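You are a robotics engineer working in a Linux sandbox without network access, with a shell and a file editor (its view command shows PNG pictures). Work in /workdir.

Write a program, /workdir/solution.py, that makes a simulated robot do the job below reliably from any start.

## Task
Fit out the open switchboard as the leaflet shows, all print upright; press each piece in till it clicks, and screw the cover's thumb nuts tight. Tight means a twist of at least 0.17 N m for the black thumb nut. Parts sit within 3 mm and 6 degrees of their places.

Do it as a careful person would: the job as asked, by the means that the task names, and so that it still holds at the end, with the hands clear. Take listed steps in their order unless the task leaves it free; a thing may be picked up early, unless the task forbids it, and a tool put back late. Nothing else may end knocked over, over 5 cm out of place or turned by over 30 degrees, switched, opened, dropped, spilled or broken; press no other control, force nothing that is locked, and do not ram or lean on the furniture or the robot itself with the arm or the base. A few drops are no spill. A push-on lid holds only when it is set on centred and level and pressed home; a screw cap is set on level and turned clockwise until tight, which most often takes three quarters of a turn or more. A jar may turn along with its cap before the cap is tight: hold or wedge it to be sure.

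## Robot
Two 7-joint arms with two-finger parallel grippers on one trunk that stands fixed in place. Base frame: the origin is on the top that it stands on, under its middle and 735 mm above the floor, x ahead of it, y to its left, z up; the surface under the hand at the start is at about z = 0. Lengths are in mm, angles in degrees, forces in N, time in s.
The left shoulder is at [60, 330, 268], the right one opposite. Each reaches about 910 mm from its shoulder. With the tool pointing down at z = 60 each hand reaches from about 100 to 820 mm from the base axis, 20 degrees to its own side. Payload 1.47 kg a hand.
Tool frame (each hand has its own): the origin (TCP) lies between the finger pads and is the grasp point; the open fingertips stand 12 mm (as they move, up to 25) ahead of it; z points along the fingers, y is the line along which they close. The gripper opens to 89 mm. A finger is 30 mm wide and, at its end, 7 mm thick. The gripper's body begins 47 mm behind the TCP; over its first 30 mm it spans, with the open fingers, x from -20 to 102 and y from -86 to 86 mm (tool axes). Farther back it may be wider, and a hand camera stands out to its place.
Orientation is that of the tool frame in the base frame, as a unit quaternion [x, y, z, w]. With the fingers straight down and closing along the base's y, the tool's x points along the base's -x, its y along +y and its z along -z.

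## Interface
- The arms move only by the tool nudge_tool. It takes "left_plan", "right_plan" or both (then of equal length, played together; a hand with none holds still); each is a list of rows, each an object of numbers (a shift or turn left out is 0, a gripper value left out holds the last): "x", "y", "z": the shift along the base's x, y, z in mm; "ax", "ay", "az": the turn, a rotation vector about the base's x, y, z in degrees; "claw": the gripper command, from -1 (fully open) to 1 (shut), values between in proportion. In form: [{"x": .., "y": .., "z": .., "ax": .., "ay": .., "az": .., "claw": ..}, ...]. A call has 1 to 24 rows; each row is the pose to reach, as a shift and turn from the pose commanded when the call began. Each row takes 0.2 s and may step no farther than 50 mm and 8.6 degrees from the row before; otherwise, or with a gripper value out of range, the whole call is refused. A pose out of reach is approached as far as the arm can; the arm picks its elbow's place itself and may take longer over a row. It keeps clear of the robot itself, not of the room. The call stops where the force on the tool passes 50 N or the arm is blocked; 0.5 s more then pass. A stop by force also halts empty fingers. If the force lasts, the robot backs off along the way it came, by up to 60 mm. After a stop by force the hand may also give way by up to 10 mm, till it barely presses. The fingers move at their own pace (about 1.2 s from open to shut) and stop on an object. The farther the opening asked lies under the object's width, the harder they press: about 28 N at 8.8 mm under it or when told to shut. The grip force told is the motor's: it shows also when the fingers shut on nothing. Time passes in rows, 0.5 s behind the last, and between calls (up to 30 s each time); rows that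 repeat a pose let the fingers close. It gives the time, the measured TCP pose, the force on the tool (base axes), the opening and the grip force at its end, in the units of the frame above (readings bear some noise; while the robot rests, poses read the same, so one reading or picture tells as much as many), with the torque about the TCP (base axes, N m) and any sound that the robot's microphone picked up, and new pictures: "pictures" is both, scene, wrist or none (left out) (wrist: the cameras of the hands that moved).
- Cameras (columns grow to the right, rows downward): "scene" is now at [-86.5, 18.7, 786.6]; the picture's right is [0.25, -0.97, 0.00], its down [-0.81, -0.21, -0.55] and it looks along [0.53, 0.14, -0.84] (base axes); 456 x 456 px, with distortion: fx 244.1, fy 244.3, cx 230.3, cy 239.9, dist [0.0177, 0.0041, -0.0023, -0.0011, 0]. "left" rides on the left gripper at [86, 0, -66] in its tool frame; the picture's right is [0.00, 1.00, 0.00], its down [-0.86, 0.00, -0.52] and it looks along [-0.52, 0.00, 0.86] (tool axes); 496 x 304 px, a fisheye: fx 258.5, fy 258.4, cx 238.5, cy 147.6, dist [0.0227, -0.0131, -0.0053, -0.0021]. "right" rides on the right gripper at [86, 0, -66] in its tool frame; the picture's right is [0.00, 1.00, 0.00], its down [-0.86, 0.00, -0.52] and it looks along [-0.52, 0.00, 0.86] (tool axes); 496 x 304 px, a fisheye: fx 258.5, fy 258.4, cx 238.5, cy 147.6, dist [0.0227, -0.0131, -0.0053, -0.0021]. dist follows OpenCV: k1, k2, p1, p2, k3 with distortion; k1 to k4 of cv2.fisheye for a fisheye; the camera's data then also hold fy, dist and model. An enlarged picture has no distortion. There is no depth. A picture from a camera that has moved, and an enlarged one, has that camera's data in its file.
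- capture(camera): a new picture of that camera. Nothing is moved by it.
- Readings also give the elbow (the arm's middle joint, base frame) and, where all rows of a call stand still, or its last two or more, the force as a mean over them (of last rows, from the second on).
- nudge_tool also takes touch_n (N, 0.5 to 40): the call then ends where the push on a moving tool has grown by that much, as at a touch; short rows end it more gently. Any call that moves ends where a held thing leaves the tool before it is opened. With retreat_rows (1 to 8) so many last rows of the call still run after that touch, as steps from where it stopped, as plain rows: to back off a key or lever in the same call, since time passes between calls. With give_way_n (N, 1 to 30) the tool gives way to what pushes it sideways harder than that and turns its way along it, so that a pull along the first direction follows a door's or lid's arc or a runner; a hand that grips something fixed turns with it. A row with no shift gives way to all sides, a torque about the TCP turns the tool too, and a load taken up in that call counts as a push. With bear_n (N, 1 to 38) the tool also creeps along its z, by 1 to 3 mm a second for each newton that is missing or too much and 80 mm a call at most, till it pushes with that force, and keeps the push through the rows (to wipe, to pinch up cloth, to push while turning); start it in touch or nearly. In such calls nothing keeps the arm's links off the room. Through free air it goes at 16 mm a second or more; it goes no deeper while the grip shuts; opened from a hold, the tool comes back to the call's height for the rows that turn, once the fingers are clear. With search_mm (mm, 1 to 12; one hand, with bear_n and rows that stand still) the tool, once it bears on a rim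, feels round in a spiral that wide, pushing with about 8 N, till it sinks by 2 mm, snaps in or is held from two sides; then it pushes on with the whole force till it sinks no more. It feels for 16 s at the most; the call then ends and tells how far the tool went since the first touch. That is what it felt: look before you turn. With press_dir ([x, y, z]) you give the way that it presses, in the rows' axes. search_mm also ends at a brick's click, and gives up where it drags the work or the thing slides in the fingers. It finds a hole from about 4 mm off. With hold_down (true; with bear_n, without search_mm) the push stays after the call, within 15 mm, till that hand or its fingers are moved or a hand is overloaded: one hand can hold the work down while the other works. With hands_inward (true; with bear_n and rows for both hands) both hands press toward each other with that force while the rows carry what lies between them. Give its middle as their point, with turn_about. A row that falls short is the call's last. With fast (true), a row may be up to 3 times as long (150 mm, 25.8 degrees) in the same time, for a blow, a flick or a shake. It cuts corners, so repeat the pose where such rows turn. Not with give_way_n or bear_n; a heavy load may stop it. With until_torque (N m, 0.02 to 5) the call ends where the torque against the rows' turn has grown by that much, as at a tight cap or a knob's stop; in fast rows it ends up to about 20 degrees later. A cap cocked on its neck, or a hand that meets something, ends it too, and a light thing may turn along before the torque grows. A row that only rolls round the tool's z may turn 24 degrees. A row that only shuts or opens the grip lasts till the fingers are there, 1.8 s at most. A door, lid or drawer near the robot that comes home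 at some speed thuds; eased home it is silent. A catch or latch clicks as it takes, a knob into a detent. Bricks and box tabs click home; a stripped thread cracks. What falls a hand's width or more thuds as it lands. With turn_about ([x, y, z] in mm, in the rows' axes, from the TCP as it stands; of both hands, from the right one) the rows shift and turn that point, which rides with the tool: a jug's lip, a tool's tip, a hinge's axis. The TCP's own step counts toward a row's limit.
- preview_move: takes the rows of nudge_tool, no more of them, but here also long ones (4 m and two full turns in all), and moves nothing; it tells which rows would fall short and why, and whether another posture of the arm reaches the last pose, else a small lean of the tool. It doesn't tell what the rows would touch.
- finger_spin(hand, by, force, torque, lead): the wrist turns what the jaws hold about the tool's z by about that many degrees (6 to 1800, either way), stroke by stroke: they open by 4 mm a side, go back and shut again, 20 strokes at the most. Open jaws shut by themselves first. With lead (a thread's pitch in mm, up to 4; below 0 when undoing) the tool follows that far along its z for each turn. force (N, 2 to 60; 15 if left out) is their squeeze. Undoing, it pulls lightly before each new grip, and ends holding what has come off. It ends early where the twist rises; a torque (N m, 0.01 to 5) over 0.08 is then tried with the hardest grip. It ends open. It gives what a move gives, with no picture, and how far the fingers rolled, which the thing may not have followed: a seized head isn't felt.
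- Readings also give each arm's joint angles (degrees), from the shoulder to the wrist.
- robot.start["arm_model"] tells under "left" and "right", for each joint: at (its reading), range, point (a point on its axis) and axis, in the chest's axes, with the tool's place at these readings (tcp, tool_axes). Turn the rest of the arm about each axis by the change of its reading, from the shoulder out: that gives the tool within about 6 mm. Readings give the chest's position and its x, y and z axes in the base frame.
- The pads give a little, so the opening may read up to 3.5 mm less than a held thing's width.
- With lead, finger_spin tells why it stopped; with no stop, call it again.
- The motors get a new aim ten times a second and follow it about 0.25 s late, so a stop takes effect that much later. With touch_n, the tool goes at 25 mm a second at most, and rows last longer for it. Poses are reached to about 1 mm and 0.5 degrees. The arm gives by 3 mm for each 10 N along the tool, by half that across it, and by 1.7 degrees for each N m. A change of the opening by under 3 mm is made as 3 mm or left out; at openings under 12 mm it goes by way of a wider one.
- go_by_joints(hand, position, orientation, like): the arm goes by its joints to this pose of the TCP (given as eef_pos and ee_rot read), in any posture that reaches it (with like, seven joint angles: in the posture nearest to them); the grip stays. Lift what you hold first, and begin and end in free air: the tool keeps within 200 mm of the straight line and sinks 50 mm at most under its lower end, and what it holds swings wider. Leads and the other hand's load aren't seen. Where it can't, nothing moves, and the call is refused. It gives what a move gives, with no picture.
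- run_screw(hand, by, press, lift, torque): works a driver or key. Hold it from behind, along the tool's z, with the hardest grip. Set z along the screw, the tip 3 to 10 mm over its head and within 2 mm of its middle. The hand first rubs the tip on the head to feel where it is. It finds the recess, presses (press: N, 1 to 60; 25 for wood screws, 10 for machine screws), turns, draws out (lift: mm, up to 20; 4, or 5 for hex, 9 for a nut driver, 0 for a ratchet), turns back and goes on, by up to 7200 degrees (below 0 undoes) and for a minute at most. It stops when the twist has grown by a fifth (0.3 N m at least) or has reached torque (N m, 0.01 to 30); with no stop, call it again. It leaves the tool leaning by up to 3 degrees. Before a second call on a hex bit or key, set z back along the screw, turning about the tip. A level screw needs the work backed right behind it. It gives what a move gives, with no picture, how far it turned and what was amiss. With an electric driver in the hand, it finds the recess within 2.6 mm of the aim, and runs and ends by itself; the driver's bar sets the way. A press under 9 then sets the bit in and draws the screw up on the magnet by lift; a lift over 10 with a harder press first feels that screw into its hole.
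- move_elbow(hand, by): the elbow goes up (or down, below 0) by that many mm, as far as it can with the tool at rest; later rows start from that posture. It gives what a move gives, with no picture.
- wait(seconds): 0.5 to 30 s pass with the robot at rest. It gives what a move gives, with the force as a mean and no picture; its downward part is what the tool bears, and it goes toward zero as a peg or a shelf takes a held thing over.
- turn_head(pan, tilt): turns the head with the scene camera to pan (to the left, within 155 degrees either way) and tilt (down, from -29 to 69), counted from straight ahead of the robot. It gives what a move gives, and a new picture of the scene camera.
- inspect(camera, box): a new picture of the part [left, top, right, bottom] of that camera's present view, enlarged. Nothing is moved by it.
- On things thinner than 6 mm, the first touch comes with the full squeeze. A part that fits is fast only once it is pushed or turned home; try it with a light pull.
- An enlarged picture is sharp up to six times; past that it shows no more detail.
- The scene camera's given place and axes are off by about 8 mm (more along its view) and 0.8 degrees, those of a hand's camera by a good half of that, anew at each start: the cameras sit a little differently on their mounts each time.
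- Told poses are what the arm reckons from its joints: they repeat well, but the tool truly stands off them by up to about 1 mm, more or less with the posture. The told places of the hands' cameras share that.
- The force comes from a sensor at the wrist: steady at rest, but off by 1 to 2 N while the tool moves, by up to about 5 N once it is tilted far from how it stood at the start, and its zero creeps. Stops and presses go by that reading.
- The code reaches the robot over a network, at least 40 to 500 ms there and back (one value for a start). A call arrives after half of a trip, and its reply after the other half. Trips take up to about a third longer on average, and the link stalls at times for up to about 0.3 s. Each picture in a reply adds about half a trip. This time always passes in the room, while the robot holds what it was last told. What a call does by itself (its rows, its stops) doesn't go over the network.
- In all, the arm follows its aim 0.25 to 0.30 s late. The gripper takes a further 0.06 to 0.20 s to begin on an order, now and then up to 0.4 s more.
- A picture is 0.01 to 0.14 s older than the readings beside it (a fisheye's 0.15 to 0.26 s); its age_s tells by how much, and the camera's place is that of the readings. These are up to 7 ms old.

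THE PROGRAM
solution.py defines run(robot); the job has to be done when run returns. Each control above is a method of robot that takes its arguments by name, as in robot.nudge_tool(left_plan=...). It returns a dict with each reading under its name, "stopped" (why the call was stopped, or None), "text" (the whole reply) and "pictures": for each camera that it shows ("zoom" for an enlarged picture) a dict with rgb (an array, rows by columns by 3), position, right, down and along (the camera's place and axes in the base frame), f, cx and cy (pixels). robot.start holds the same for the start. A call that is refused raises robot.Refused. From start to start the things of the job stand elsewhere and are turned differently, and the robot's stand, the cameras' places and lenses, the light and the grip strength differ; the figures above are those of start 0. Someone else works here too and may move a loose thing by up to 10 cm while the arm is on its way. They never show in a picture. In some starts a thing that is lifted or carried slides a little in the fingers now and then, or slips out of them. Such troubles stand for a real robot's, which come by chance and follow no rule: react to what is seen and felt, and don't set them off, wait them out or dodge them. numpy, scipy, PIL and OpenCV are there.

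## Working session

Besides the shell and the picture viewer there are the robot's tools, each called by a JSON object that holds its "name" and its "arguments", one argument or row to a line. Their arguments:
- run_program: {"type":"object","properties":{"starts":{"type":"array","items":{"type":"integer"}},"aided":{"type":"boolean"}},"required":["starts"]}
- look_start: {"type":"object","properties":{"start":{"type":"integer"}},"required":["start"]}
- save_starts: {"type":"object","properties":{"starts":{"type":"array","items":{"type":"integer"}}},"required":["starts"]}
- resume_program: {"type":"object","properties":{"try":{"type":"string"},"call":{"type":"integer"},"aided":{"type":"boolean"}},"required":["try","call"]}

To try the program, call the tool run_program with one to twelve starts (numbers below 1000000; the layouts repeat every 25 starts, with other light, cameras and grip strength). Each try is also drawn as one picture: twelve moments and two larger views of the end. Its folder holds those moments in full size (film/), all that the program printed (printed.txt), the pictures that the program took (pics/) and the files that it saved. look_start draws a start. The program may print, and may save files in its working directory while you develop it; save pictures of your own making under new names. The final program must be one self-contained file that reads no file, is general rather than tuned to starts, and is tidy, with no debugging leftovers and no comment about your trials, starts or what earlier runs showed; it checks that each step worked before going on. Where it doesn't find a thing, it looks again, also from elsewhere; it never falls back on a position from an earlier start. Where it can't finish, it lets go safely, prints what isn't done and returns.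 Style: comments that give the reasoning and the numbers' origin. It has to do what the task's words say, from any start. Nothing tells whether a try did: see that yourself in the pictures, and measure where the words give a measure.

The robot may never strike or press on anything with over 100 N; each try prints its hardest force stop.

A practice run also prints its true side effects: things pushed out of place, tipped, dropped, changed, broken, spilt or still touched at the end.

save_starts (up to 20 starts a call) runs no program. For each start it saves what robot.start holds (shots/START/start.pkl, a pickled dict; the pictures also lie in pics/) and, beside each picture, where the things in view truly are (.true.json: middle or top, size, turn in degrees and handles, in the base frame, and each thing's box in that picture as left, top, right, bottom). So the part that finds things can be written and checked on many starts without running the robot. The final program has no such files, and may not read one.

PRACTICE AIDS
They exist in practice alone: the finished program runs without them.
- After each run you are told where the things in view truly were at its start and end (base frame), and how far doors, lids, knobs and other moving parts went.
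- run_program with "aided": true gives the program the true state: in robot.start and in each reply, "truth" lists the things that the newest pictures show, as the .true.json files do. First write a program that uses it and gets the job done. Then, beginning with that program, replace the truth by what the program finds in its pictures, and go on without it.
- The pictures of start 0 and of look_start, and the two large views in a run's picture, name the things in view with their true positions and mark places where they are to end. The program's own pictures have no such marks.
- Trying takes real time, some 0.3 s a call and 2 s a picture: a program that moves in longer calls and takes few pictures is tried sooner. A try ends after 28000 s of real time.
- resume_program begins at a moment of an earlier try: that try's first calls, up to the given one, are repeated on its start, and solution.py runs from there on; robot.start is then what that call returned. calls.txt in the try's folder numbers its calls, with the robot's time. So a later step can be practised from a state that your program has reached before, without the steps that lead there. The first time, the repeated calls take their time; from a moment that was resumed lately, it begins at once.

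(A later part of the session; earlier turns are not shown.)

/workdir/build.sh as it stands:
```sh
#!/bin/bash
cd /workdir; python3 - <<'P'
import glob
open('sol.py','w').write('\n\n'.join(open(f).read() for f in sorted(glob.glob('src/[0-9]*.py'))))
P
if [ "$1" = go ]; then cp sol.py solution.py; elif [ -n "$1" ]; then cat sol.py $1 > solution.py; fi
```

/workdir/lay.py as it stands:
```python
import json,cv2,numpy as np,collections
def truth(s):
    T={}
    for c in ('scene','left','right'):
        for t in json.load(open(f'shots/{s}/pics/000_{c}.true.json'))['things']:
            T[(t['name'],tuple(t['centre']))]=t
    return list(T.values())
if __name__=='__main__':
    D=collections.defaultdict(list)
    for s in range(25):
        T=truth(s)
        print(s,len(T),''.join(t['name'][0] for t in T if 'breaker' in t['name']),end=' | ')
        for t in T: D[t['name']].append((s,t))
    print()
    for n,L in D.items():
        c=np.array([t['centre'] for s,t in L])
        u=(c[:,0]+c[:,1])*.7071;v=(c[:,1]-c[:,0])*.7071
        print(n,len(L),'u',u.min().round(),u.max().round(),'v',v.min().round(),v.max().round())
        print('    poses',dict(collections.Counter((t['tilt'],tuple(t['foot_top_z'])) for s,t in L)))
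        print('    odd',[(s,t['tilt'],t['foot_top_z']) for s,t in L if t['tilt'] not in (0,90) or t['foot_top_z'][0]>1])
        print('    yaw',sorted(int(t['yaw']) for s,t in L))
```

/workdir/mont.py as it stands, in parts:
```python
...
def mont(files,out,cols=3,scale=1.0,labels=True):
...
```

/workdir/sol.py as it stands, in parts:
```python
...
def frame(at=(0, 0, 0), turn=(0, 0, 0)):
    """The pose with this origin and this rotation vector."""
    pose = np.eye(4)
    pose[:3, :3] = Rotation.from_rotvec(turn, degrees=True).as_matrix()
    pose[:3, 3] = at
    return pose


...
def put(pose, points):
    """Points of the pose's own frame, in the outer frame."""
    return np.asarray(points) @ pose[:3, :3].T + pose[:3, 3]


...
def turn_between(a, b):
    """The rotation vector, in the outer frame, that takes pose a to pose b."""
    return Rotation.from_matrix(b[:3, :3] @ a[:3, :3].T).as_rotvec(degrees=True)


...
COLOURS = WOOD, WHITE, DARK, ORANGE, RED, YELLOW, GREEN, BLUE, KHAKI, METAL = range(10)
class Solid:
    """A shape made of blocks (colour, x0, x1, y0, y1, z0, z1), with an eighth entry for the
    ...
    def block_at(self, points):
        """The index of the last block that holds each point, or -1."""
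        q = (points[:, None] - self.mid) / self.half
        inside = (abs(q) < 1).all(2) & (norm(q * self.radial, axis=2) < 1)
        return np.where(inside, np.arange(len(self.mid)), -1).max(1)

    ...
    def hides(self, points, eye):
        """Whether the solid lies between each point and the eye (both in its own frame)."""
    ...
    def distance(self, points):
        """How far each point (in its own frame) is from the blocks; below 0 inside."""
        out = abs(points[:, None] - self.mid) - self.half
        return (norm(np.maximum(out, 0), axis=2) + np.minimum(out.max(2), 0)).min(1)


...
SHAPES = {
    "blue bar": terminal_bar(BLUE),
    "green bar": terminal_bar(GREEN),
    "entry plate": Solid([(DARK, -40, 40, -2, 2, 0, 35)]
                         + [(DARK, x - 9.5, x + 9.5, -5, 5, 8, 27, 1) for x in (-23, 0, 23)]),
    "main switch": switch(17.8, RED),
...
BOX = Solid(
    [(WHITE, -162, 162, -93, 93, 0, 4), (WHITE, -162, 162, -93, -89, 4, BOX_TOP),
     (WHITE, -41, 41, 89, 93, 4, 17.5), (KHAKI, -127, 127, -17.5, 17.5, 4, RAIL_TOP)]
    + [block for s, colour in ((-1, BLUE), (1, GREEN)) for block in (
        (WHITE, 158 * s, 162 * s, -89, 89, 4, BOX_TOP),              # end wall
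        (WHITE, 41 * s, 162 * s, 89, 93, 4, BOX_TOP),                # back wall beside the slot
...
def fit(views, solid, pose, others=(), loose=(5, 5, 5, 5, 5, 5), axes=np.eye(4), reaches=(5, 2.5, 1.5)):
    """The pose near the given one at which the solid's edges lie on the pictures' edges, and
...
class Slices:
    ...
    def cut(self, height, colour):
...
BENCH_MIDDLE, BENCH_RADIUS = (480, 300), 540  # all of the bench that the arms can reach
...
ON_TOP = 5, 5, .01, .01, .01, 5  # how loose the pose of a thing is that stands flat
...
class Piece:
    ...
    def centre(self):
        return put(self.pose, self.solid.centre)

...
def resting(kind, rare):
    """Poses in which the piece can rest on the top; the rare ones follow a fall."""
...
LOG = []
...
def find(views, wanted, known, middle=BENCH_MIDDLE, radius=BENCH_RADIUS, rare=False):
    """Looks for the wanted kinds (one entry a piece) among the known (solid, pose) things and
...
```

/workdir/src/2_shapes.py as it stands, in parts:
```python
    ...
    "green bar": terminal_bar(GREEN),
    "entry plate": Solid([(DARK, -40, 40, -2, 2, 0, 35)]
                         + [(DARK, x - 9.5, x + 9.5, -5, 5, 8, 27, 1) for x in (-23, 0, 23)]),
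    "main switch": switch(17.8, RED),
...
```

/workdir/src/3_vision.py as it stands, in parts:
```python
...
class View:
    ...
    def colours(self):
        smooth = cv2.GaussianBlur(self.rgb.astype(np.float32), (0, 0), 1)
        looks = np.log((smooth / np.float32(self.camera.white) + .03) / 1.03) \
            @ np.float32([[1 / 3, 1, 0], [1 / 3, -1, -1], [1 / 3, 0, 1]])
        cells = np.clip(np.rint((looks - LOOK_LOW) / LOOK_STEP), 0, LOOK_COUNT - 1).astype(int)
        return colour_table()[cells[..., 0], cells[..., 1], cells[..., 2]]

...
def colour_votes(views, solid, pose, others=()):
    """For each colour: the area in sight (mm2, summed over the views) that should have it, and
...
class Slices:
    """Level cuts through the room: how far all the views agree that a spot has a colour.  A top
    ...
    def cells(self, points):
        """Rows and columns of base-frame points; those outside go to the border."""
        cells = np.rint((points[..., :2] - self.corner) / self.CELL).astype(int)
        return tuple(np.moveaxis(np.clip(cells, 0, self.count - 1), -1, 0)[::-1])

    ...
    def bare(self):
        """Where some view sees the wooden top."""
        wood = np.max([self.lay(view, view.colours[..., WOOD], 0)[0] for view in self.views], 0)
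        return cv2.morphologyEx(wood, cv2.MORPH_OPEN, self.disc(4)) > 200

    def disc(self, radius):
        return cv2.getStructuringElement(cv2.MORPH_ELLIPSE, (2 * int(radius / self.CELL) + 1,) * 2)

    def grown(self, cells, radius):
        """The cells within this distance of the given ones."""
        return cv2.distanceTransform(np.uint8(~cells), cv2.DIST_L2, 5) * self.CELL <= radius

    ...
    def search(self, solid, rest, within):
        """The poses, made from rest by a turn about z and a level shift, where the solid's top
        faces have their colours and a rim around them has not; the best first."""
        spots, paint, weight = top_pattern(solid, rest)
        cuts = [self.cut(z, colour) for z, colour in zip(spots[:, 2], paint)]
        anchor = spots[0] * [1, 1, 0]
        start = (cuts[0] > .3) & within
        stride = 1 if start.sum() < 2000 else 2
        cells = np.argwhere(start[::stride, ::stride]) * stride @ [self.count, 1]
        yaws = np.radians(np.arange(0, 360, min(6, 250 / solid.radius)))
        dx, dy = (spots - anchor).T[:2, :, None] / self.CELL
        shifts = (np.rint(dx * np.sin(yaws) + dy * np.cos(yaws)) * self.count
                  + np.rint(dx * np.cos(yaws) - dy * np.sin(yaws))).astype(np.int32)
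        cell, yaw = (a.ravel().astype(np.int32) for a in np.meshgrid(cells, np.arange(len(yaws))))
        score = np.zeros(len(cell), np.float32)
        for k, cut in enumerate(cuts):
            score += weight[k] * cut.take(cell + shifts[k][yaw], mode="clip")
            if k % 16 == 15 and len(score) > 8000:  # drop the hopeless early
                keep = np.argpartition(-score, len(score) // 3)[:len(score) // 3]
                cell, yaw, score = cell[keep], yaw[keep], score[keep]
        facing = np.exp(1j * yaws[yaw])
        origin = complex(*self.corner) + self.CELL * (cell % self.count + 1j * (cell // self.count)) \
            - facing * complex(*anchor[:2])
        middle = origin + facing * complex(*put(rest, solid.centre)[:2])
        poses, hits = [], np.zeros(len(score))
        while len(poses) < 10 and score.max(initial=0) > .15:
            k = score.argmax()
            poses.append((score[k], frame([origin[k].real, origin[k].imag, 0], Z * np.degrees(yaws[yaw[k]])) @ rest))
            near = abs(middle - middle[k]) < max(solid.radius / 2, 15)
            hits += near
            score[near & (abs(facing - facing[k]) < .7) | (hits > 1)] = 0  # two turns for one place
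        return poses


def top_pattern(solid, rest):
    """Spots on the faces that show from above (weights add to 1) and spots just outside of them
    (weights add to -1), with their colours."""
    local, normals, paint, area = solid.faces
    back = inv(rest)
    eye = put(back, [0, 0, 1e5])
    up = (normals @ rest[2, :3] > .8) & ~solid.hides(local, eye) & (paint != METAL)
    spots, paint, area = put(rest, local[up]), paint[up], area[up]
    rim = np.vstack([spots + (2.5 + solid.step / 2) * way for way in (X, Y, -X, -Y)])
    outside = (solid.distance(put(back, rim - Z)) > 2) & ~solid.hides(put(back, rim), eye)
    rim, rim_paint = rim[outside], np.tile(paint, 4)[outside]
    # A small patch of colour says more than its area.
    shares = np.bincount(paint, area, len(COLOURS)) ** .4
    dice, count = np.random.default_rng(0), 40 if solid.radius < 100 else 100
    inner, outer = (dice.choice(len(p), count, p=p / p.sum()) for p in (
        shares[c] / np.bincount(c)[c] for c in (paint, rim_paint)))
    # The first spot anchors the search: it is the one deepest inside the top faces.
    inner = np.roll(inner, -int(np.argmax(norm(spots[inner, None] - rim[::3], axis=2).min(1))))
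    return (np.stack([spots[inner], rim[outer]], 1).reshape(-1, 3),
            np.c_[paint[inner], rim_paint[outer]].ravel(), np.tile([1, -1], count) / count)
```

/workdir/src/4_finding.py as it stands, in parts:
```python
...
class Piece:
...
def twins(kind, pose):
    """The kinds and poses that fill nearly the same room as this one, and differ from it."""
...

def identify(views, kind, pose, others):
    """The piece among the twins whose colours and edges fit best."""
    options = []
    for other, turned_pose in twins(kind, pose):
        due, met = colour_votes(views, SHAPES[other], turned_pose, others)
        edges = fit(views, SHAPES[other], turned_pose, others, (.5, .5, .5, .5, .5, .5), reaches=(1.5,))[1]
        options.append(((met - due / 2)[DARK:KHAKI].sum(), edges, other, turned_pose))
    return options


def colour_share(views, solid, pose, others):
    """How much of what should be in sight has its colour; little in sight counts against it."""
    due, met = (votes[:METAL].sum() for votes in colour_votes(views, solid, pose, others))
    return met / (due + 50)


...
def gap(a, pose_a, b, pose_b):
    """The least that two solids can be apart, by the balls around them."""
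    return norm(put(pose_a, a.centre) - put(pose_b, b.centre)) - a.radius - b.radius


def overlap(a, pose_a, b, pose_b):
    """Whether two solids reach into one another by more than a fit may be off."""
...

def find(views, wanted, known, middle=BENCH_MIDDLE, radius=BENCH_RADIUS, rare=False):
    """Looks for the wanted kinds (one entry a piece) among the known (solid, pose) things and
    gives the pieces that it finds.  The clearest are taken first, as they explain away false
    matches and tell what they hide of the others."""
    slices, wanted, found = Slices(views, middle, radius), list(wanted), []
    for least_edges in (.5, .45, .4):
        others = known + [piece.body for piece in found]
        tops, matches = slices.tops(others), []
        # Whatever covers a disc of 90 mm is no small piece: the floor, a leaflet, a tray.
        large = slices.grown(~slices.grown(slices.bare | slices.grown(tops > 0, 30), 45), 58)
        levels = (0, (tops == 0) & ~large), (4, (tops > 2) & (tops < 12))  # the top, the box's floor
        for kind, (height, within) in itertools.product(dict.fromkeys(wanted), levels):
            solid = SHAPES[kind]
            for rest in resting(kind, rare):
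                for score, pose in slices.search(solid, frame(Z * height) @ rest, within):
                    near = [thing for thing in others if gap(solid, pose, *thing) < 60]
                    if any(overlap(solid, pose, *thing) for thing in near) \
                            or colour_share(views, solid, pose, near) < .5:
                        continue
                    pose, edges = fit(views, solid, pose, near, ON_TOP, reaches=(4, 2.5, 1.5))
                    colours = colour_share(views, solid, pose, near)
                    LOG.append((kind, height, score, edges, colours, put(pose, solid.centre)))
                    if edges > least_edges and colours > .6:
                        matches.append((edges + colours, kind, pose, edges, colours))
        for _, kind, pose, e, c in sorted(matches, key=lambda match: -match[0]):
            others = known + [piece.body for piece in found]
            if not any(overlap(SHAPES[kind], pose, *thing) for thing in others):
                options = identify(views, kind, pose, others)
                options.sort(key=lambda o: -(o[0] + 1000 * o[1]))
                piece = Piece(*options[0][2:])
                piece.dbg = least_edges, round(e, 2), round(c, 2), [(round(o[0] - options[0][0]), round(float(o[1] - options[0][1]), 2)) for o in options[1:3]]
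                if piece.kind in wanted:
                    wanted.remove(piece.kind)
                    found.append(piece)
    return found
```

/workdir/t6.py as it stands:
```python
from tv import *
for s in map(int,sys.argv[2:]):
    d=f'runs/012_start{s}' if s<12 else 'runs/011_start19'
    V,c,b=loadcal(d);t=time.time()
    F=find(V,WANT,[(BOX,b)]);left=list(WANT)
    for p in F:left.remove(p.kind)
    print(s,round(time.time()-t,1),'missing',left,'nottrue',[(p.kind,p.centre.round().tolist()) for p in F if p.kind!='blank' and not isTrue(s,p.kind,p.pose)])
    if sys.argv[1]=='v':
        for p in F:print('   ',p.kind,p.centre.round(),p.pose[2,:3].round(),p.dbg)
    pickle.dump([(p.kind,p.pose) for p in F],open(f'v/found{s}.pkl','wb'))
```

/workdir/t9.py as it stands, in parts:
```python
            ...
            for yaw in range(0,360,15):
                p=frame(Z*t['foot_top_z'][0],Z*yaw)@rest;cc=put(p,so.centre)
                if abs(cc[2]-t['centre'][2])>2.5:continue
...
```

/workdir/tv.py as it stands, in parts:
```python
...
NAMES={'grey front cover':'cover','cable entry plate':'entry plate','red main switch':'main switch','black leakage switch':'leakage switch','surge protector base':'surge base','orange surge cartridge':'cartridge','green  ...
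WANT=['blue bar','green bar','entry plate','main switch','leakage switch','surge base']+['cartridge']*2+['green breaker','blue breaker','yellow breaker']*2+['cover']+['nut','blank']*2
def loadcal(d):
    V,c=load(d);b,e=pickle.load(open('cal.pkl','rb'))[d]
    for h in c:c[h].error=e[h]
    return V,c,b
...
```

```bash
cd /workdir && cat > t10.py <<'P'
from tv import *
import sol
for s in map(int,sys.argv[1:]):
    sol.LOG.clear();V,c,b=loadcal(f'runs/012_start{s}' if s<12 else 'runs/011_start19')
    F=find(V,WANT,[(BOX,b)])
    for t in truth(s):
        kind=NAMES[t['name']]
        if any(p.kind==kind and norm(p.centre-t['centre'])<4 for p in F):continue
        print(s,kind,t['centre'],'found there:',[(p.kind,p.centre.round().tolist(),p.dbg) for p in F if norm(p.centre-t['centre'])<30])
        for l in sol.LOG:
            if l[0]==kind and norm(l[5]-t['centre'])<20:print('    ',np.array(l[1:5]),l[5])
P
(python3 t10.py 0 1 > v/o1.txt & python3 t10.py 7 3 > v/o2.txt; wait; cat v/o1.txt v/o2.txt)
```

```text
0 surge base [202.0, 191.0, 18.0] found there: [('surge base', [206.0, 202.0, 18.0], (0.4, np.float64(0.4), np.float64(0.85), [(-141, -0.02)]))]
     [0.   0.6  0.36 0.87] [206.7  202.86  17.8 ]
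     [0.   0.57 0.31 0.88] [201.99 191.62  17.8 ]
     [0.   0.67 0.4  0.85] [206.32 201.64  17.8 ]
     [0.   0.66 0.39 0.88] [200.83 189.4   17.8 ]
     [0.   0.6  0.36 0.87] [206.7  202.86  17.8 ]
     [0.   0.57 0.31 0.88] [201.99 191.62  17.8 ]
     [0.   0.67 0.4  0.85] [206.32 201.64  17.8 ]
     [0.   0.66 0.39 0.88] [200.83 189.4   17.8 ]
     [0.   0.6  0.36 0.87] [206.7  202.86  17.8 ]
     [0.   0.57 0.31 0.88] [201.99 191.62  17.8 ]
     [0.   0.67 0.4  0.85] [206.32 201.64  17.8 ]
     [0.   0.66 0.39 0.88] [200.83 189.4   17.8 ]
0 cartridge [655.0, 147.0, 7.0] found there: []
     [0.   0.39 0.15 0.7 ] [643.83 149.36   6.9 ]
     [0.   0.39 0.33 0.69] [653.67 157.97   6.9 ]
     [0.   0.36 0.23 0.62] [639.32 150.31   6.9 ]
     [0.   0.42 0.23 0.73] [644.76 149.69   6.9 ]
     [0.   0.4  0.36 0.71] [653.62 156.96   6.9 ]
     [0.   0.39 0.23 0.61] [639.23 150.3    6.9 ]
     [0.   0.42 0.23 0.73] [644.76 149.69   6.9 ]
     [0.   0.4  0.36 0.71] [653.62 156.96   6.9 ]
     [0.   0.39 0.23 0.61] [639.23 150.3    6.9 ]
0 green breaker [293.0, 225.0, 38.0] found there: []
     [0.   0.57 0.38 0.91] [292.75 224.82  37.25]
     [0.   0.57 0.39 0.92] [292.66 224.77  37.25]
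     [0.   0.57 0.39 0.93] [292.64 224.76  37.25]
0 yellow breaker [398.0, 117.0, 38.0] found there: []
     [0.   0.59 0.38 0.91] [397.23 116.01  37.25]
     [0.   0.59 0.38 0.91] [397.23 116.01  37.25]
     [0.   0.59 0.38 0.91] [397.23 116.01  37.25]
7 entry plate [621.0, 425.0, 21.0] found there: []
     [4.   0.23 0.29 0.94] [618.06 437.54  21.5 ]
     [4.   0.5  0.16 0.92] [622.54 438.81   9.  ]
     [4.   0.42 0.14 0.89] [621.63 414.35   9.  ]
     [4.   0.5  0.16 0.92] [622.54 438.81   9.  ]
     [4.   0.42 0.14 0.89] [621.63 414.35   9.  ]
7 yellow breaker [506.0, 158.0, 38.0] found there: [('yellow breaker', [504.0, 163.0, 37.0], (0.45, np.float64(0.45), np.float64(0.79), [(-467, -0.01), (-891, 0.0)]))]
     [0.   0.44 0.35 0.83] [506.86 158.27  37.25]
     [0.   0.35 0.45 0.79] [503.88 163.37  37.25]
     [0.   0.44 0.35 0.84] [506.88 158.27  37.25]
     [0.   0.35 0.45 0.79] [503.9  163.32  37.25]
3 entry plate [726.0, 403.0, 17.0] found there: []
```

```bash
cd /workdir && cat > t11.py <<'P'
from tv import *
V,c,b=loadcal('runs/012_start0');K=[(BOX,b)]
for kind,at in(('green breaker',(293,225)),('surge base',(202,191)),('cartridge',(655,147))):
    so=SHAPES[kind];S=Slices(V,BENCH_MIDDLE,BENCH_RADIUS);w=np.zeros((540,540),bool);r,cc=S.cells(np.array(at));w[r-25:r+25,cc-25:cc+25]=1
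    for rest in resting(kind,False):
        for sc,p in S.search(so,rest,w)[:2]:
            out=[]
            for reaches in((4,2.5,1.5),(6,4,2.5,1.5),(8,6,4,2.5,1.5)):
                q,e=fit(V,so,p,K,ON_TOP,reaches=reaches);out.append((round(float(e),2),round(float(turn_between(rest,q)[2]))))
            print(kind,rest[2,:3],round(float(sc),2),put(p,so.centre),round(turn_between(rest,p)[2]),out)
P
python3 t11.py
```

```text
green breaker [0. 0. 1.] 0.67 [292.95 224.16  37.25] 41 [(0.78, 40), (0.78, 40), (0.78, 40)]
green breaker [0. 0. 1.] 0.39 [304.53 205.25  37.25] -152 [(0.21, -146), (0.25, -141), (0.28, -139)]
green breaker [1. 0. 0.] 0.28 [284.05 237.08   8.8 ] -112 [(0.12, -112), (0.13, -112), (0.13, -110)]
green breaker [1. 0. 0.] 0.28 [298.39 219.27   8.8 ] 86 [(0.12, 86), (0.13, 88), (0.14, 89)]
green breaker [-1.  0.  0.] 0.32 [294.72 214.3    8.8 ] -3 [(0.12, -4), (0.14, -4), (0.15, -12)]
green breaker [-1.  0.  0.] 0.29 [285.21 220.89   8.8 ] -170 [(0.13, -173), (0.14, -175), (0.14, -174)]
surge base [0. 0. 1.] 0.32 [208.53 194.03  28.  ] -81 [(0.15, -83), (0.15, -83), (0.15, -83)]
surge base [0. 0. 1.] 0.3 [207.5  198.67  28.  ] 82 [(0.17, 84), (0.2, 80), (0.2, 75)]
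surge base [1. 0. 0.] 0.61 [201.81 190.65  17.8 ] 63 [(0.57, 68), (0.57, 68), (0.57, 68)]
surge base [1. 0. 0.] 0.61 [208.6  201.76  17.8 ] -119 [(0.37, -114), (0.43, -112), (0.44, -112)]
surge base [-1.  0.  0.] 0.7 [201.79 190.35  17.8 ] -115 [(0.61, -113), (0.61, -113), (0.61, -113)]
surge base [-1.  0.  0.] 0.68 [208.08 202.86  17.8 ] 63 [(0.37, 67), (0.41, 68), (0.41, 68)]
cartridge [0. 0. 1.] 0.16 [707.03 100.2   24.9 ] 126 [(0.03, 127), (0.13, 130), (0.16, 134)]
cartridge [1. 0. 0.] 0.73 [654.31 145.03   6.9 ] -174 [(0.82, -178), (0.82, -178), (0.82, -178)]
cartridge [1. 0. 0.] 0.7 [653.69 146.97   6.9 ] 6 [(0.8, 2), (0.8, 2), (0.8, 2)]
```

```bash
cd /workdir && python3 - <<'P'
s=open('src/3_vision.py').read()
a=s.index("        start = (cuts[0] > .3) & within");b=s.index("        yaws = np.radians")
s=s[:a]+"        cells = np.flatnonzero((cuts[0] > .3) & within)\n"+s[b:]
s=s.replace('''            if k % 16 == 15 and len(score) > 8000:  # drop the hopeless early
                keep = np.argpartition(-score, len(score) // 3)[:len(score) // 3]
''','''            if k % 16 == 15:  # drop the hopeless early
                keep = score > .3 * (k - 12) / len(cuts)
''').replace("while len(poses) < 10 and score.max(initial=0) > .15:","while score.max(initial=0) > 0:")
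a=s.index("def top_pattern")
s=s[:a]+'''def top_pattern(solid, rest):
    """Spots just under the faces that show from above (weights add to 1) and spots just outside
    of them (weights add to -1), with their colours."""
    local, normals, paint, area = solid.faces
    back = inv(rest)
    eye = put(back, [0, 0, 1e5])
    up = (normals @ rest[2, :3] > .8) & ~solid.hides(local, eye) & (paint != METAL)
    spots, paint, area = put(rest, local[up]), paint[up], area[up]
    rim = np.vstack([spots + (2.5 + solid.step / 2) * way for way in (X, Y, -X, -Y)])
    outside = (solid.distance(put(back, rim - Z)) > 2) & ~solid.hides(put(back, rim), eye)
    rim, rim_paint = rim[outside], np.tile(paint, 4)[outside]
    # A thin top is easily missed, while a spot a little deeper is covered from all sides.
    blocks = solid.block_at(local[up] - .02 * normals[up])
    spots[:, 2] -= np.minimum(solid.half[blocks] @ abs(rest[2, :3]), 3)
    # A small patch of colour says more than its area.
    shares = np.bincount(paint, area, len(COLOURS)) ** .4
    dice, count = np.random.default_rng(0), 48
    inner, outer = (dice.choice(len(p), count, p=p / p.sum()) for p in (
        shares[c] / np.bincount(c)[c] for c in (paint, rim_paint)))
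    # The first spot anchors the search: it is the one nearest to the middle.
    inner = np.roll(inner, -int(norm((spots[inner] - put(rest, solid.centre))[:, :2], axis=1).argmin()))
    return (np.stack([spots[inner], rim[outer]], 1).reshape(-1, 3),
            np.c_[paint[inner], rim_paint[outer]].ravel(), np.tile([1, -1], count) / count)
'''
open('src/3_vision.py','w').write(s)
s=open('src/4_finding.py').read()
a=s.index("def identify");b=s.index("def colour_share")
s=s[:a]+'''def identify(views, kind, pose, others):
    """The piece among the twins whose colours and edges fit best, and its share of edges."""
    options = []
    for other, twin in twins(kind, pose):
        twin, edges = fit(views, SHAPES[other], twin, others, ON_TOP, reaches=(2.5, 1.5))
        due, met = colour_votes(views, SHAPES[other], twin, others)
        marks = (met - due / 2)[DARK:KHAKI].sum() * (due.argmax() == WHITE)
        options.append((edges + marks / 1000, other, twin, edges))  # 10 mm2 weigh as much as 1 %
    options.sort(key=lambda option: -option[0])
    merit, kind, pose, edges = options[0]
    return Piece(kind, pose, merit - options[1][0] if options[1:] else 1), edges


'''+s[b:]
a=s.index("def find(")
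s=s[:a]+'''def find(views, wanted, known, middle=BENCH_MIDDLE, radius=BENCH_RADIUS, rare=False):
    """Looks for the wanted kinds (one entry a piece) among the known (solid, pose) things and
    gives the pieces that it finds.  The clearest are taken first, as they explain away false
    matches and tell what they hide of the others."""
    slices, wanted, found = Slices(views, middle, radius), list(wanted), []
    tops = slices.tops(known)
    # Whatever covers a disc of 90 mm is no small piece: the floor, a leaflet, a tray.
    large = slices.grown(~slices.grown(slices.bare | slices.grown(tops > 0, 30), 45), 48)
    levels = (0, (tops == 0) & ~large), (4, (tops > 2) & (tops < 12))  # the top, the box's floor
    rough = [(score, kind, pose) for kind in dict.fromkeys(wanted) for rest in resting(kind, rare)
             for height, within in levels[:1 if SHAPES[kind].paint[0] == WHITE else 2]
             for score, pose in slices.search(SHAPES[kind], frame(Z * height) @ rest, within)]
    rough.sort(key=lambda hit: -hit[0])
    for least_edges in (.6, .5, .42):
        doubtful = []
        for score, kind, pose in rough:
            solid = SHAPES[kind]
            near = [thing for thing in known + [piece.body for piece in found] if gap(solid, pose, *thing) < 60]
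            if kind not in wanted or any(overlap(solid, pose, *thing) for thing in near) \\
                    or colour_share(views, solid, pose, near) < .5:
                continue
            pose, edges = fit(views, solid, pose, near, ON_TOP, reaches=(4, 2.5, 1.5))
            LOG.append((kind, least_edges, score, edges, 0, put(pose, solid.centre)))
            if edges < .3:
                continue
            piece, edges = identify(views, kind, pose, near)
            piece.dbg = least_edges, round(float(score), 2), round(float(edges), 2), round(float(piece.lead), 2)
            if edges > least_edges and piece.kind in wanted and colour_share(views, *piece.body, near) > .6:
                wanted.remove(piece.kind)
                found.append(piece)
            else:
                doubtful.append((edges, piece.kind, piece.pose))
        rough = sorted(doubtful, key=lambda hit: -hit[0])
    return found
'''
open('src/4_finding.py','w').write(s)
P
sed -i 's/F=find(V,WANT,\[(BOX,b)\]);/F=find(V,["cover"],[(BOX,b)]);F+=find(V,[k for k in WANT if k!="cover"],[(BOX,b)]+[p.body for p in F]);/' t6.py
./build.sh; (python3 t6.py q 0 1 2 3 4 5 > v/o1.txt & python3 t6.py q 6 7 8 9 10 11 19 > v/o2.txt; wait; cat v/o1.txt v/o2.txt)
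```

```text
0 27.0 missing [] nottrue [('nut', [546.0, 66.0, 8.0])]
1 29.2 missing [] nottrue [('nut', [697.0, 439.0, 8.0])]
2 19.4 missing [] nottrue [('nut', [665.0, 308.0, 8.0])]
3 23.5 missing [] nottrue [('nut', [665.0, 476.0, 8.0])]
4 26.4 missing [] nottrue [('nut', [609.0, 267.0, 9.0])]
5 21.0 missing [] nottrue [('nut', [335.0, 352.0, 8.0])]
6 23.6 missing ['blue bar'] nottrue [('nut', [677.0, 357.0, 8.0])]
7 30.9 missing [] nottrue [('nut', [717.0, 375.0, 8.0]), ('entry plate', [208.0, 4.0, 17.0])]
8 22.8 missing ['yellow breaker'] nottrue [('nut', [714.0, 365.0, 8.0])]
9 17.4 missing [] nottrue [('nut', [708.0, 243.0, 9.0])]
10 22.7 missing [] nottrue [('nut', [320.0, 394.0, 8.0]), ('entry plate', [208.0, 4.0, 17.0])]
11 31.8 missing [] nottrue [('nut', [663.0, 187.0, 8.0])]
19 15.3 missing [] nottrue [('nut', [658.0, 322.0, 8.0]), ('entry plate', [217.0, -5.0, 17.0])]
```

```bash
cd /workdir && cat > t10.py <<'P'
from tv import *
import sol
for s in map(int,sys.argv[1:]):
    sol.LOG.clear();V,c,b=loadcal(f'runs/012_start{s}' if s<12 else 'runs/011_start19')
    F=find(V,["cover"],[(BOX,b)]);F+=find(V,[k for k in WANT if k!="cover"],[(BOX,b)]+[p.body for p in F])
    print(s,len(sol.LOG),[(p.kind[:7],p.dbg) for p in F if p.dbg[0]<.6 or p.kind=='entry plate' or p.dbg[3]<.04 and p.kind!='nut'])
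    for t in truth(s):
        kind=NAMES[t['name']]
        if any(p.kind==kind and norm(p.centre-t['centre'])<4 for p in F):continue
        print(s,kind,t['centre'],t['tilt'],'found there:',[(p.kind,p.centre.round().tolist(),p.dbg) for p in F if norm(p.centre-t['centre'])<30])
        for l in sol.LOG:
            if l[0]==kind and norm(l[5]-t['centre'])<20:print('    ',np.array(l[1:4]),l[5])
P
(python3 t10.py 6 8 19 > v/o1.txt & python3 t10.py 7 10 > v/o2.txt; wait; cat v/o1.txt v/o2.txt); python3 t9.py 6 8 10 19
```

```text
6 21 [('cartrid', (0.6, 0.88, 0.83, 0.03)), ('cartrid', (0.6, 0.85, 0.8, 0.01)), ('surge b', (0.6, 0.8, 0.71, 0.0)), ('entry p', (0.6, 0.56, 0.65, 1.0))]
6 blue bar [570.0, 140.0, 11.0] 0 found there: []
8 166 [('cartrid', (0.6, 0.9, 0.88, 0.02)), ('surge b', (0.6, 0.71, 0.65, 0.0)), ('green b', (0.5, 0.57, 0.58, 0.06)), ('entry p', (0.5, 0.56, 0.56, 1.0))]
8 yellow breaker [383.0, 244.0, 39.0] 0 found there: []
     [0.6  0.33 0.12] [400.01 240.18  37.25]
19 83 [('blue ba', (0.6, 0.92, 0.7, 0.03)), ('cartrid', (0.6, 0.89, 0.8, 0.02)), ('surge b', (0.6, 0.64, 0.66, 0.01)), ('entry p', (0.5, 0.52, 0.52, 1.0))]
19 entry plate [778.0, 305.0, 5.0] 91 found there: []
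     [0.6  0.73 0.51] [776.73 306.35   5.  ]
     [0.6  0.73 0.51] [776.64 306.42   5.  ]
7 294 [('cartrid', (0.6, 0.84, 0.81, 0.0)), ('surge b', (0.5, 0.59, 0.58, 0.01)), ('entry p', (0.42, 0.48, 0.49, 1.0))]
7 entry plate [621.0, 425.0, 21.0] 0 found there: []
     [0.6  0.49 0.16] [622.1  431.57   9.  ]
     [0.6  0.4  0.18] [621.74 426.13   9.  ]
10 256 [('cartrid', (0.6, 0.87, 0.87, 0.0)), ('cartrid', (0.6, 0.85, 0.85, 0.03)), ('surge b', (0.5, 0.57, 0.58, 0.02)), ('entry p', (0.5, 0.4, 0.51, 1.0))]
10 entry plate [792.0, 289.0, 17.0] 0 found there: []
     [0.6  0.57 0.42] [786.2  284.55  17.5 ]
     [0.6  0.52 0.34] [781.6  285.09  17.5 ]
     [0.5  0.42 0.42] [786.2  284.52  17.5 ]
6 blue bar [570.0, 140.0, 11.0] edges 0.69 col 0.59 []
8 yellow breaker [383.0, 244.0, 39.0] edges 0.7 col 0.94 [(0.5, 1), (0.38, 60), (0.43, 50), (0.43, 53), (0.45, 56), (0.43, 55)]
10 entry plate [792.0, 289.0, 17.0] edges 0.51 col 0.83 [(0.62, 2), (0.55, 3), (0.53, 13), (0.52, 12)]
19 entry plate [778.0, 305.0, 5.0] edges 0.51 col 0.88 [(0.37, 69), (0.35, 88), (0.75, 3), (0.72, 5)]
```

View /workdir/v/a.png

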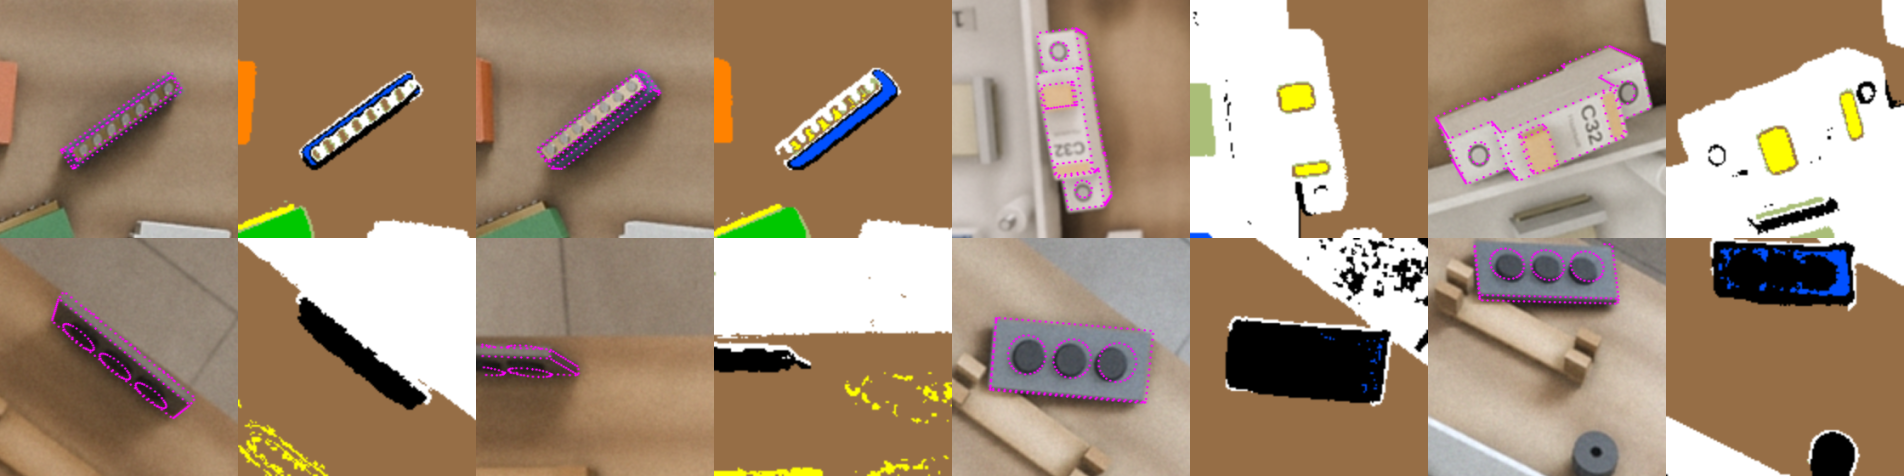

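```bash
cd /workdir && cat > t11.py <<'P'
from tv import *
D=[]
for s in (0,1,2,6,9,11,19):
    V,c,b=loadcal(f'runs/012_start{s}' if s<12 else 'runs/011_start19');t=[t for t in truth(s) if 'plate' in t['name']][0];so=SHAPES['entry plate']
    rest=list(resting('entry plate',False))[s==19];best=[]
    for yaw in range(0,180,10):
        p=frame(turn=Z*yaw)@rest;p[:2,3]+=(t['centre']-put(p,so.centre))[:2];best.append(fit(V,so,p,[(BOX,b)],ON_TOP))
    D.append((V,max(best,key=lambda x:x[1])[0],b))
def ev(r=9.5,sp=23,th=5,zc=17.5,L=40,H=35,w=2):
    so=Solid([(DARK,-L,L,-w,w,0,H)]+[(DARK,x-r,x+r,-th,th,zc-r,zc+r,1) for x in(-sp,0,sp)])
    return np.array([fit(V,so,p,[(BOX,b)],(2,2,.3,.01,.01,2),reaches=(2.5,1.5))[1] for V,p,b in D])
cur=dict(r=9.5,sp=23,th=5,zc=17.5,L=40,H=35,w=2)
for k,vals in [('r',(7.5,8,8.5,9,9.5)),('sp',(21,22,23,24,25)),('th',(3,4,5,6)),('zc',(16,17,17.5,18,19)),('L',(39.5,40,40.5)),('H',(34,34.5,35,35.5)),('w',(1.5,2,2.5)),('r',(7.5,8,8.5,9))]:
    R=[ev(**dict(cur,**{k:v})) for v in vals];i=np.argmax([r.mean() for r in R]);cur[k]=vals[i];print(k,[(v,round(float(r.mean()),3)) for v,r in zip(vals,R)],R[i])
P
python3 t11.py
```

```text
r [(7.5, 0.664), (8, 0.643), (8.5, 0.628), (9, 0.614), (9.5, 0.59)] [0.76 0.63 0.67 0.72 0.62 0.68 0.57]
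sp [(21, 0.695), (22, 0.684), (23, 0.664), (24, 0.643), (25, 0.632)] [0.78 0.65 0.7  0.75 0.66 0.7  0.61]
th [(3, 0.579), (4, 0.646), (5, 0.695), (6, 0.612)] [0.78 0.65 0.7  0.75 0.66 0.7  0.61]
zc [(16, 0.657), (17, 0.687), (17.5, 0.695), (18, 0.695), (19, 0.683)] [0.78 0.65 0.71 0.76 0.65 0.7  0.61]
L [(39.5, 0.686), (40, 0.695), (40.5, 0.682)] [0.78 0.65 0.71 0.76 0.65 0.7  0.61]
H [(34, 0.704), (34.5, 0.704), (35, 0.695), (35.5, 0.681)] [0.78 0.66 0.71 0.78 0.66 0.7  0.64]
w [(1.5, 0.641), (2, 0.704), (2.5, 0.668)] [0.78 0.66 0.71 0.78 0.66 0.7  0.64]
r [(7.5, 0.704), (8, 0.686), (8.5, 0.666), (9, 0.646)] [0.78 0.66 0.71 0.78 0.66 0.7  0.64]
```

```bash
cd /workdir && sed -i "s/^cur=.*/cur=dict(r=7.5,sp=21,th=5,zc=17.5,L=40,H=34.5,w=2)/; s/^for k,vals in .*/for k,vals in [('r',(6,6.5,7,7.5)),('sp',(19,20,20.5,21,21.5)),('zc',(16.5,17,17.5,18)),('H',(33.5,34,34.3,34.6)),('th',(4.5,5,5.5)),('r',(6,6.5,7,7.5))]:/" t11.py && python3 t11.py
```

```text
r [(6, 0.694), (6.5, 0.707), (7, 0.714), (7.5, 0.705)] [0.8  0.68 0.72 0.76 0.67 0.72 0.66]
sp [(19, 0.677), (20, 0.701), (20.5, 0.711), (21, 0.714), (21.5, 0.712)] [0.8  0.68 0.72 0.76 0.67 0.72 0.66]
zc [(16.5, 0.705), (17, 0.712), (17.5, 0.714), (18, 0.709)] [0.8  0.68 0.72 0.76 0.67 0.72 0.66]
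H [(33.5, 0.71), (34, 0.716), (34.3, 0.716), (34.6, 0.713)] [0.8  0.67 0.71 0.77 0.67 0.72 0.67]
th [(4.5, 0.68), (5, 0.716), (5.5, 0.708)] [0.8  0.67 0.71 0.77 0.67 0.72 0.67]
r [(6, 0.695), (6.5, 0.709), (7, 0.716), (7.5, 0.708)] [0.8  0.67 0.71 0.77 0.67 0.72 0.67]
```

```bash
cd /workdir && python3 - <<'P'
s=open('src/2_shapes.py').read()
s=s.replace("(DARK, -40, 40, -2, 2, 0, 35)","(DARK, -40, 40, -2, 2, 0, 34.3)").replace("(DARK, x - 9.5, x + 9.5, -5, 5, 8, 27, 1) for x in (-23, 0, 23)])","(DARK, x - 7, x + 7, -5, 5, 10.3, 24.3, 1) for x in (-21, 0, 21)], step=2)")
open('src/2_shapes.py','w').write(s)
s=open('src/3_vision.py').read()
s=s.replace("        cells = np.flatnonzero((cuts[0] > .3) & within)\n","        least = .3 if solid.paint[0] == WHITE else .15  # much else is white\n        cells = np.flatnonzero((cuts[0] > least) & within)\n").replace("keep = score > .3 * (k - 12) / len(cuts)","keep = score > least * (k - 12) / len(cuts)")
s=s.replace('''        return cv2.morphologyEx(wood, cv2.MORPH_OPEN, self.disc(4)) > 200

    def disc(self, radius):
        return cv2.getStructuringElement(cv2.MORPH_ELLIPSE, (2 * int(radius / self.CELL) + 1,) * 2)
''','''        _, labels, stats, _ = cv2.connectedComponentsWithStats(np.uint8(wood > 200), connectivity=4)
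        return (wood > 200) & (stats[labels, cv2.CC_STAT_AREA] > 400)  # not specks, such as rust
''')
open('src/3_vision.py','w').write(s)
s=open('src/4_finding.py').read()
s=s.replace("levels = (0, (tops == 0) & ~large), (4, (tops > 2) & (tops < 12))","levels = (0, (tops < 3.5) & ~large), (4, (tops > 2) & (tops < 12))")
s=s.replace('''def identify(views, kind, pose, others):''','''def settle(views, solid, pose, others):
    """A fit that keeps the piece's tilt, unless a free one is clearly better: it may lean."""
    flat = fit(views, solid, pose, others, ON_TOP, reaches=(4, 2.5, 1.5))
    if not .3 < flat[1] < .7:
        return flat
    free = fit(views, solid, flat[0], others, (4, 4, 3, 6, 6, 4), reaches=(5, 4, 2.5, 1.5))
    return free if free[1] > flat[1] + .08 else flat


def identify(views, kind, pose, others):''')
s=s.replace("pose, edges = fit(views, solid, pose, near, ON_TOP, reaches=(4, 2.5, 1.5))","pose, edges = settle(views, solid, pose, near)")
s=s.replace("colour_share(views, *piece.body, near) > .6","colour_share(views, *piece.body, near) > .55")
open('src/4_finding.py','w').write(s)
P
./build.sh; (python3 t6.py q 0 1 2 3 4 5 > v/o1.txt & python3 t6.py q 6 7 8 9 10 11 19 > v/o2.txt; wait; cat v/o1.txt v/o2.txt); python3 t10.py 0
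```

```text
0 21.8 missing [] nottrue [('nut', [546.0, 66.0, 8.0])]
1 31.5 missing [] nottrue [('nut', [697.0, 439.0, 8.0])]
2 18.2 missing [] nottrue [('nut', [665.0, 308.0, 8.0])]
3 24.8 missing [] nottrue [('nut', [665.0, 476.0, 8.0])]
4 29.0 missing [] nottrue [('nut', [609.0, 267.0, 9.0])]
5 21.0 missing [] nottrue [('nut', [335.0, 352.0, 8.0])]
6 23.0 missing ['blue bar'] nottrue [('nut', [677.0, 357.0, 8.0])]
7 32.7 missing [] nottrue [('nut', [717.0, 375.0, 8.0]), ('entry plate', [205.0, 5.0, 17.0])]
8 23.0 missing [] nottrue [('nut', [714.0, 365.0, 8.0])]
9 18.6 missing [] nottrue [('nut', [708.0, 243.0, 9.0])]
10 26.9 missing [] nottrue [('nut', [320.0, 394.0, 8.0])]
11 28.1 missing [] nottrue [('nut', [663.0, 187.0, 8.0])]
19 16.2 missing [] nottrue [('nut', [658.0, 322.0, 8.0])]
0 33 [('cartrid', (0.6, 0.86, 0.81, 0.03)), ('cartrid', (0.6, 0.71, 0.82, 0.03)), ('entry p', (0.6, 0.63, 0.8, 1.0)), ('surge b', (0.6, 0.53, 0.63, 0.0))]
```

```bash
cd /workdir && cat > t11.py <<'P'
from tv import *
ims=[]
for s,kind,col,zs in((6,'blue bar',BLUE,(6,12,15)),(7,'entry plate',DARK,(20,33,36))):
    V,c,b=loadcal(f'runs/012_start{s}');t=[t for t in truth(s) if NAMES[t['name']]==kind][0]
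    S=Slices(V,t['centre'],60)
    ims+=[cv2.resize(cv2.cvtColor((S.cut(z,col)*255).astype(np.uint8),cv2.COLOR_GRAY2BGR),None,fx=5,fy=5,interpolation=0) for z in zs]
    rest=frame(Z*t['foot_top_z'][0])@list(resting(kind,False))[0]
    sp=top_pattern(SHAPES[kind],rest);print(sp[0][:6])
    print([(round(float(a),2),put(p,SHAPES[kind].centre)) for a,p in S.search(SHAPES[kind],rest,True)])
S=Slices(V,BENCH_MIDDLE,BENCH_RADIUS);large=S.grown(~S.grown(S.bare|S.grown(S.tops([(BOX,b)])>0,30),45),48)
ims.append(cv2.resize(np.uint8(np.dstack([S.bare,large,0*large])*255),(300,300)))
mont.mont(ims,'v/a.png',4,1)
P
python3 t11.py
```

```text
[[  1.45   4.12  13.2 ]
 [-30.55   8.12  16.2 ]
 [-13.09  -4.12  13.2 ]
 [  7.27  -8.12  16.2 ]
 [ -4.36  -4.12  13.2 ]
 [ -1.45  -8.12  16.2 ]]
[]
[[ -1.    1.   35.3]
 [-25.    4.5  38.3]
 [ 23.   -1.   35.3]
 [ 31.   -4.5  38.3]
 [ -5.    1.   35.3]
 [ 21.   -4.5  38.3]]
[(0.22, array([644.81, 442.4 ,  21.15])), (0.22, array([654.41, 393.02,  21.15])), (0.2, array([653.11, 437.59,  21.15])), (0.19, array([649.59, 391.06,  21.15])), (0.18, array([616.07, 427.92,  21.15])), (0.16, array([618.41, 367.02,  21.15])), (0.16, array([613.97, 418.03,  21.15])), (0.16, array([673.59, 413.06,  21.15])), (0.15, array([675.25, 417.61,  21.15])), (0.14, array([591.77, 407.82,  21.15]))]
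```

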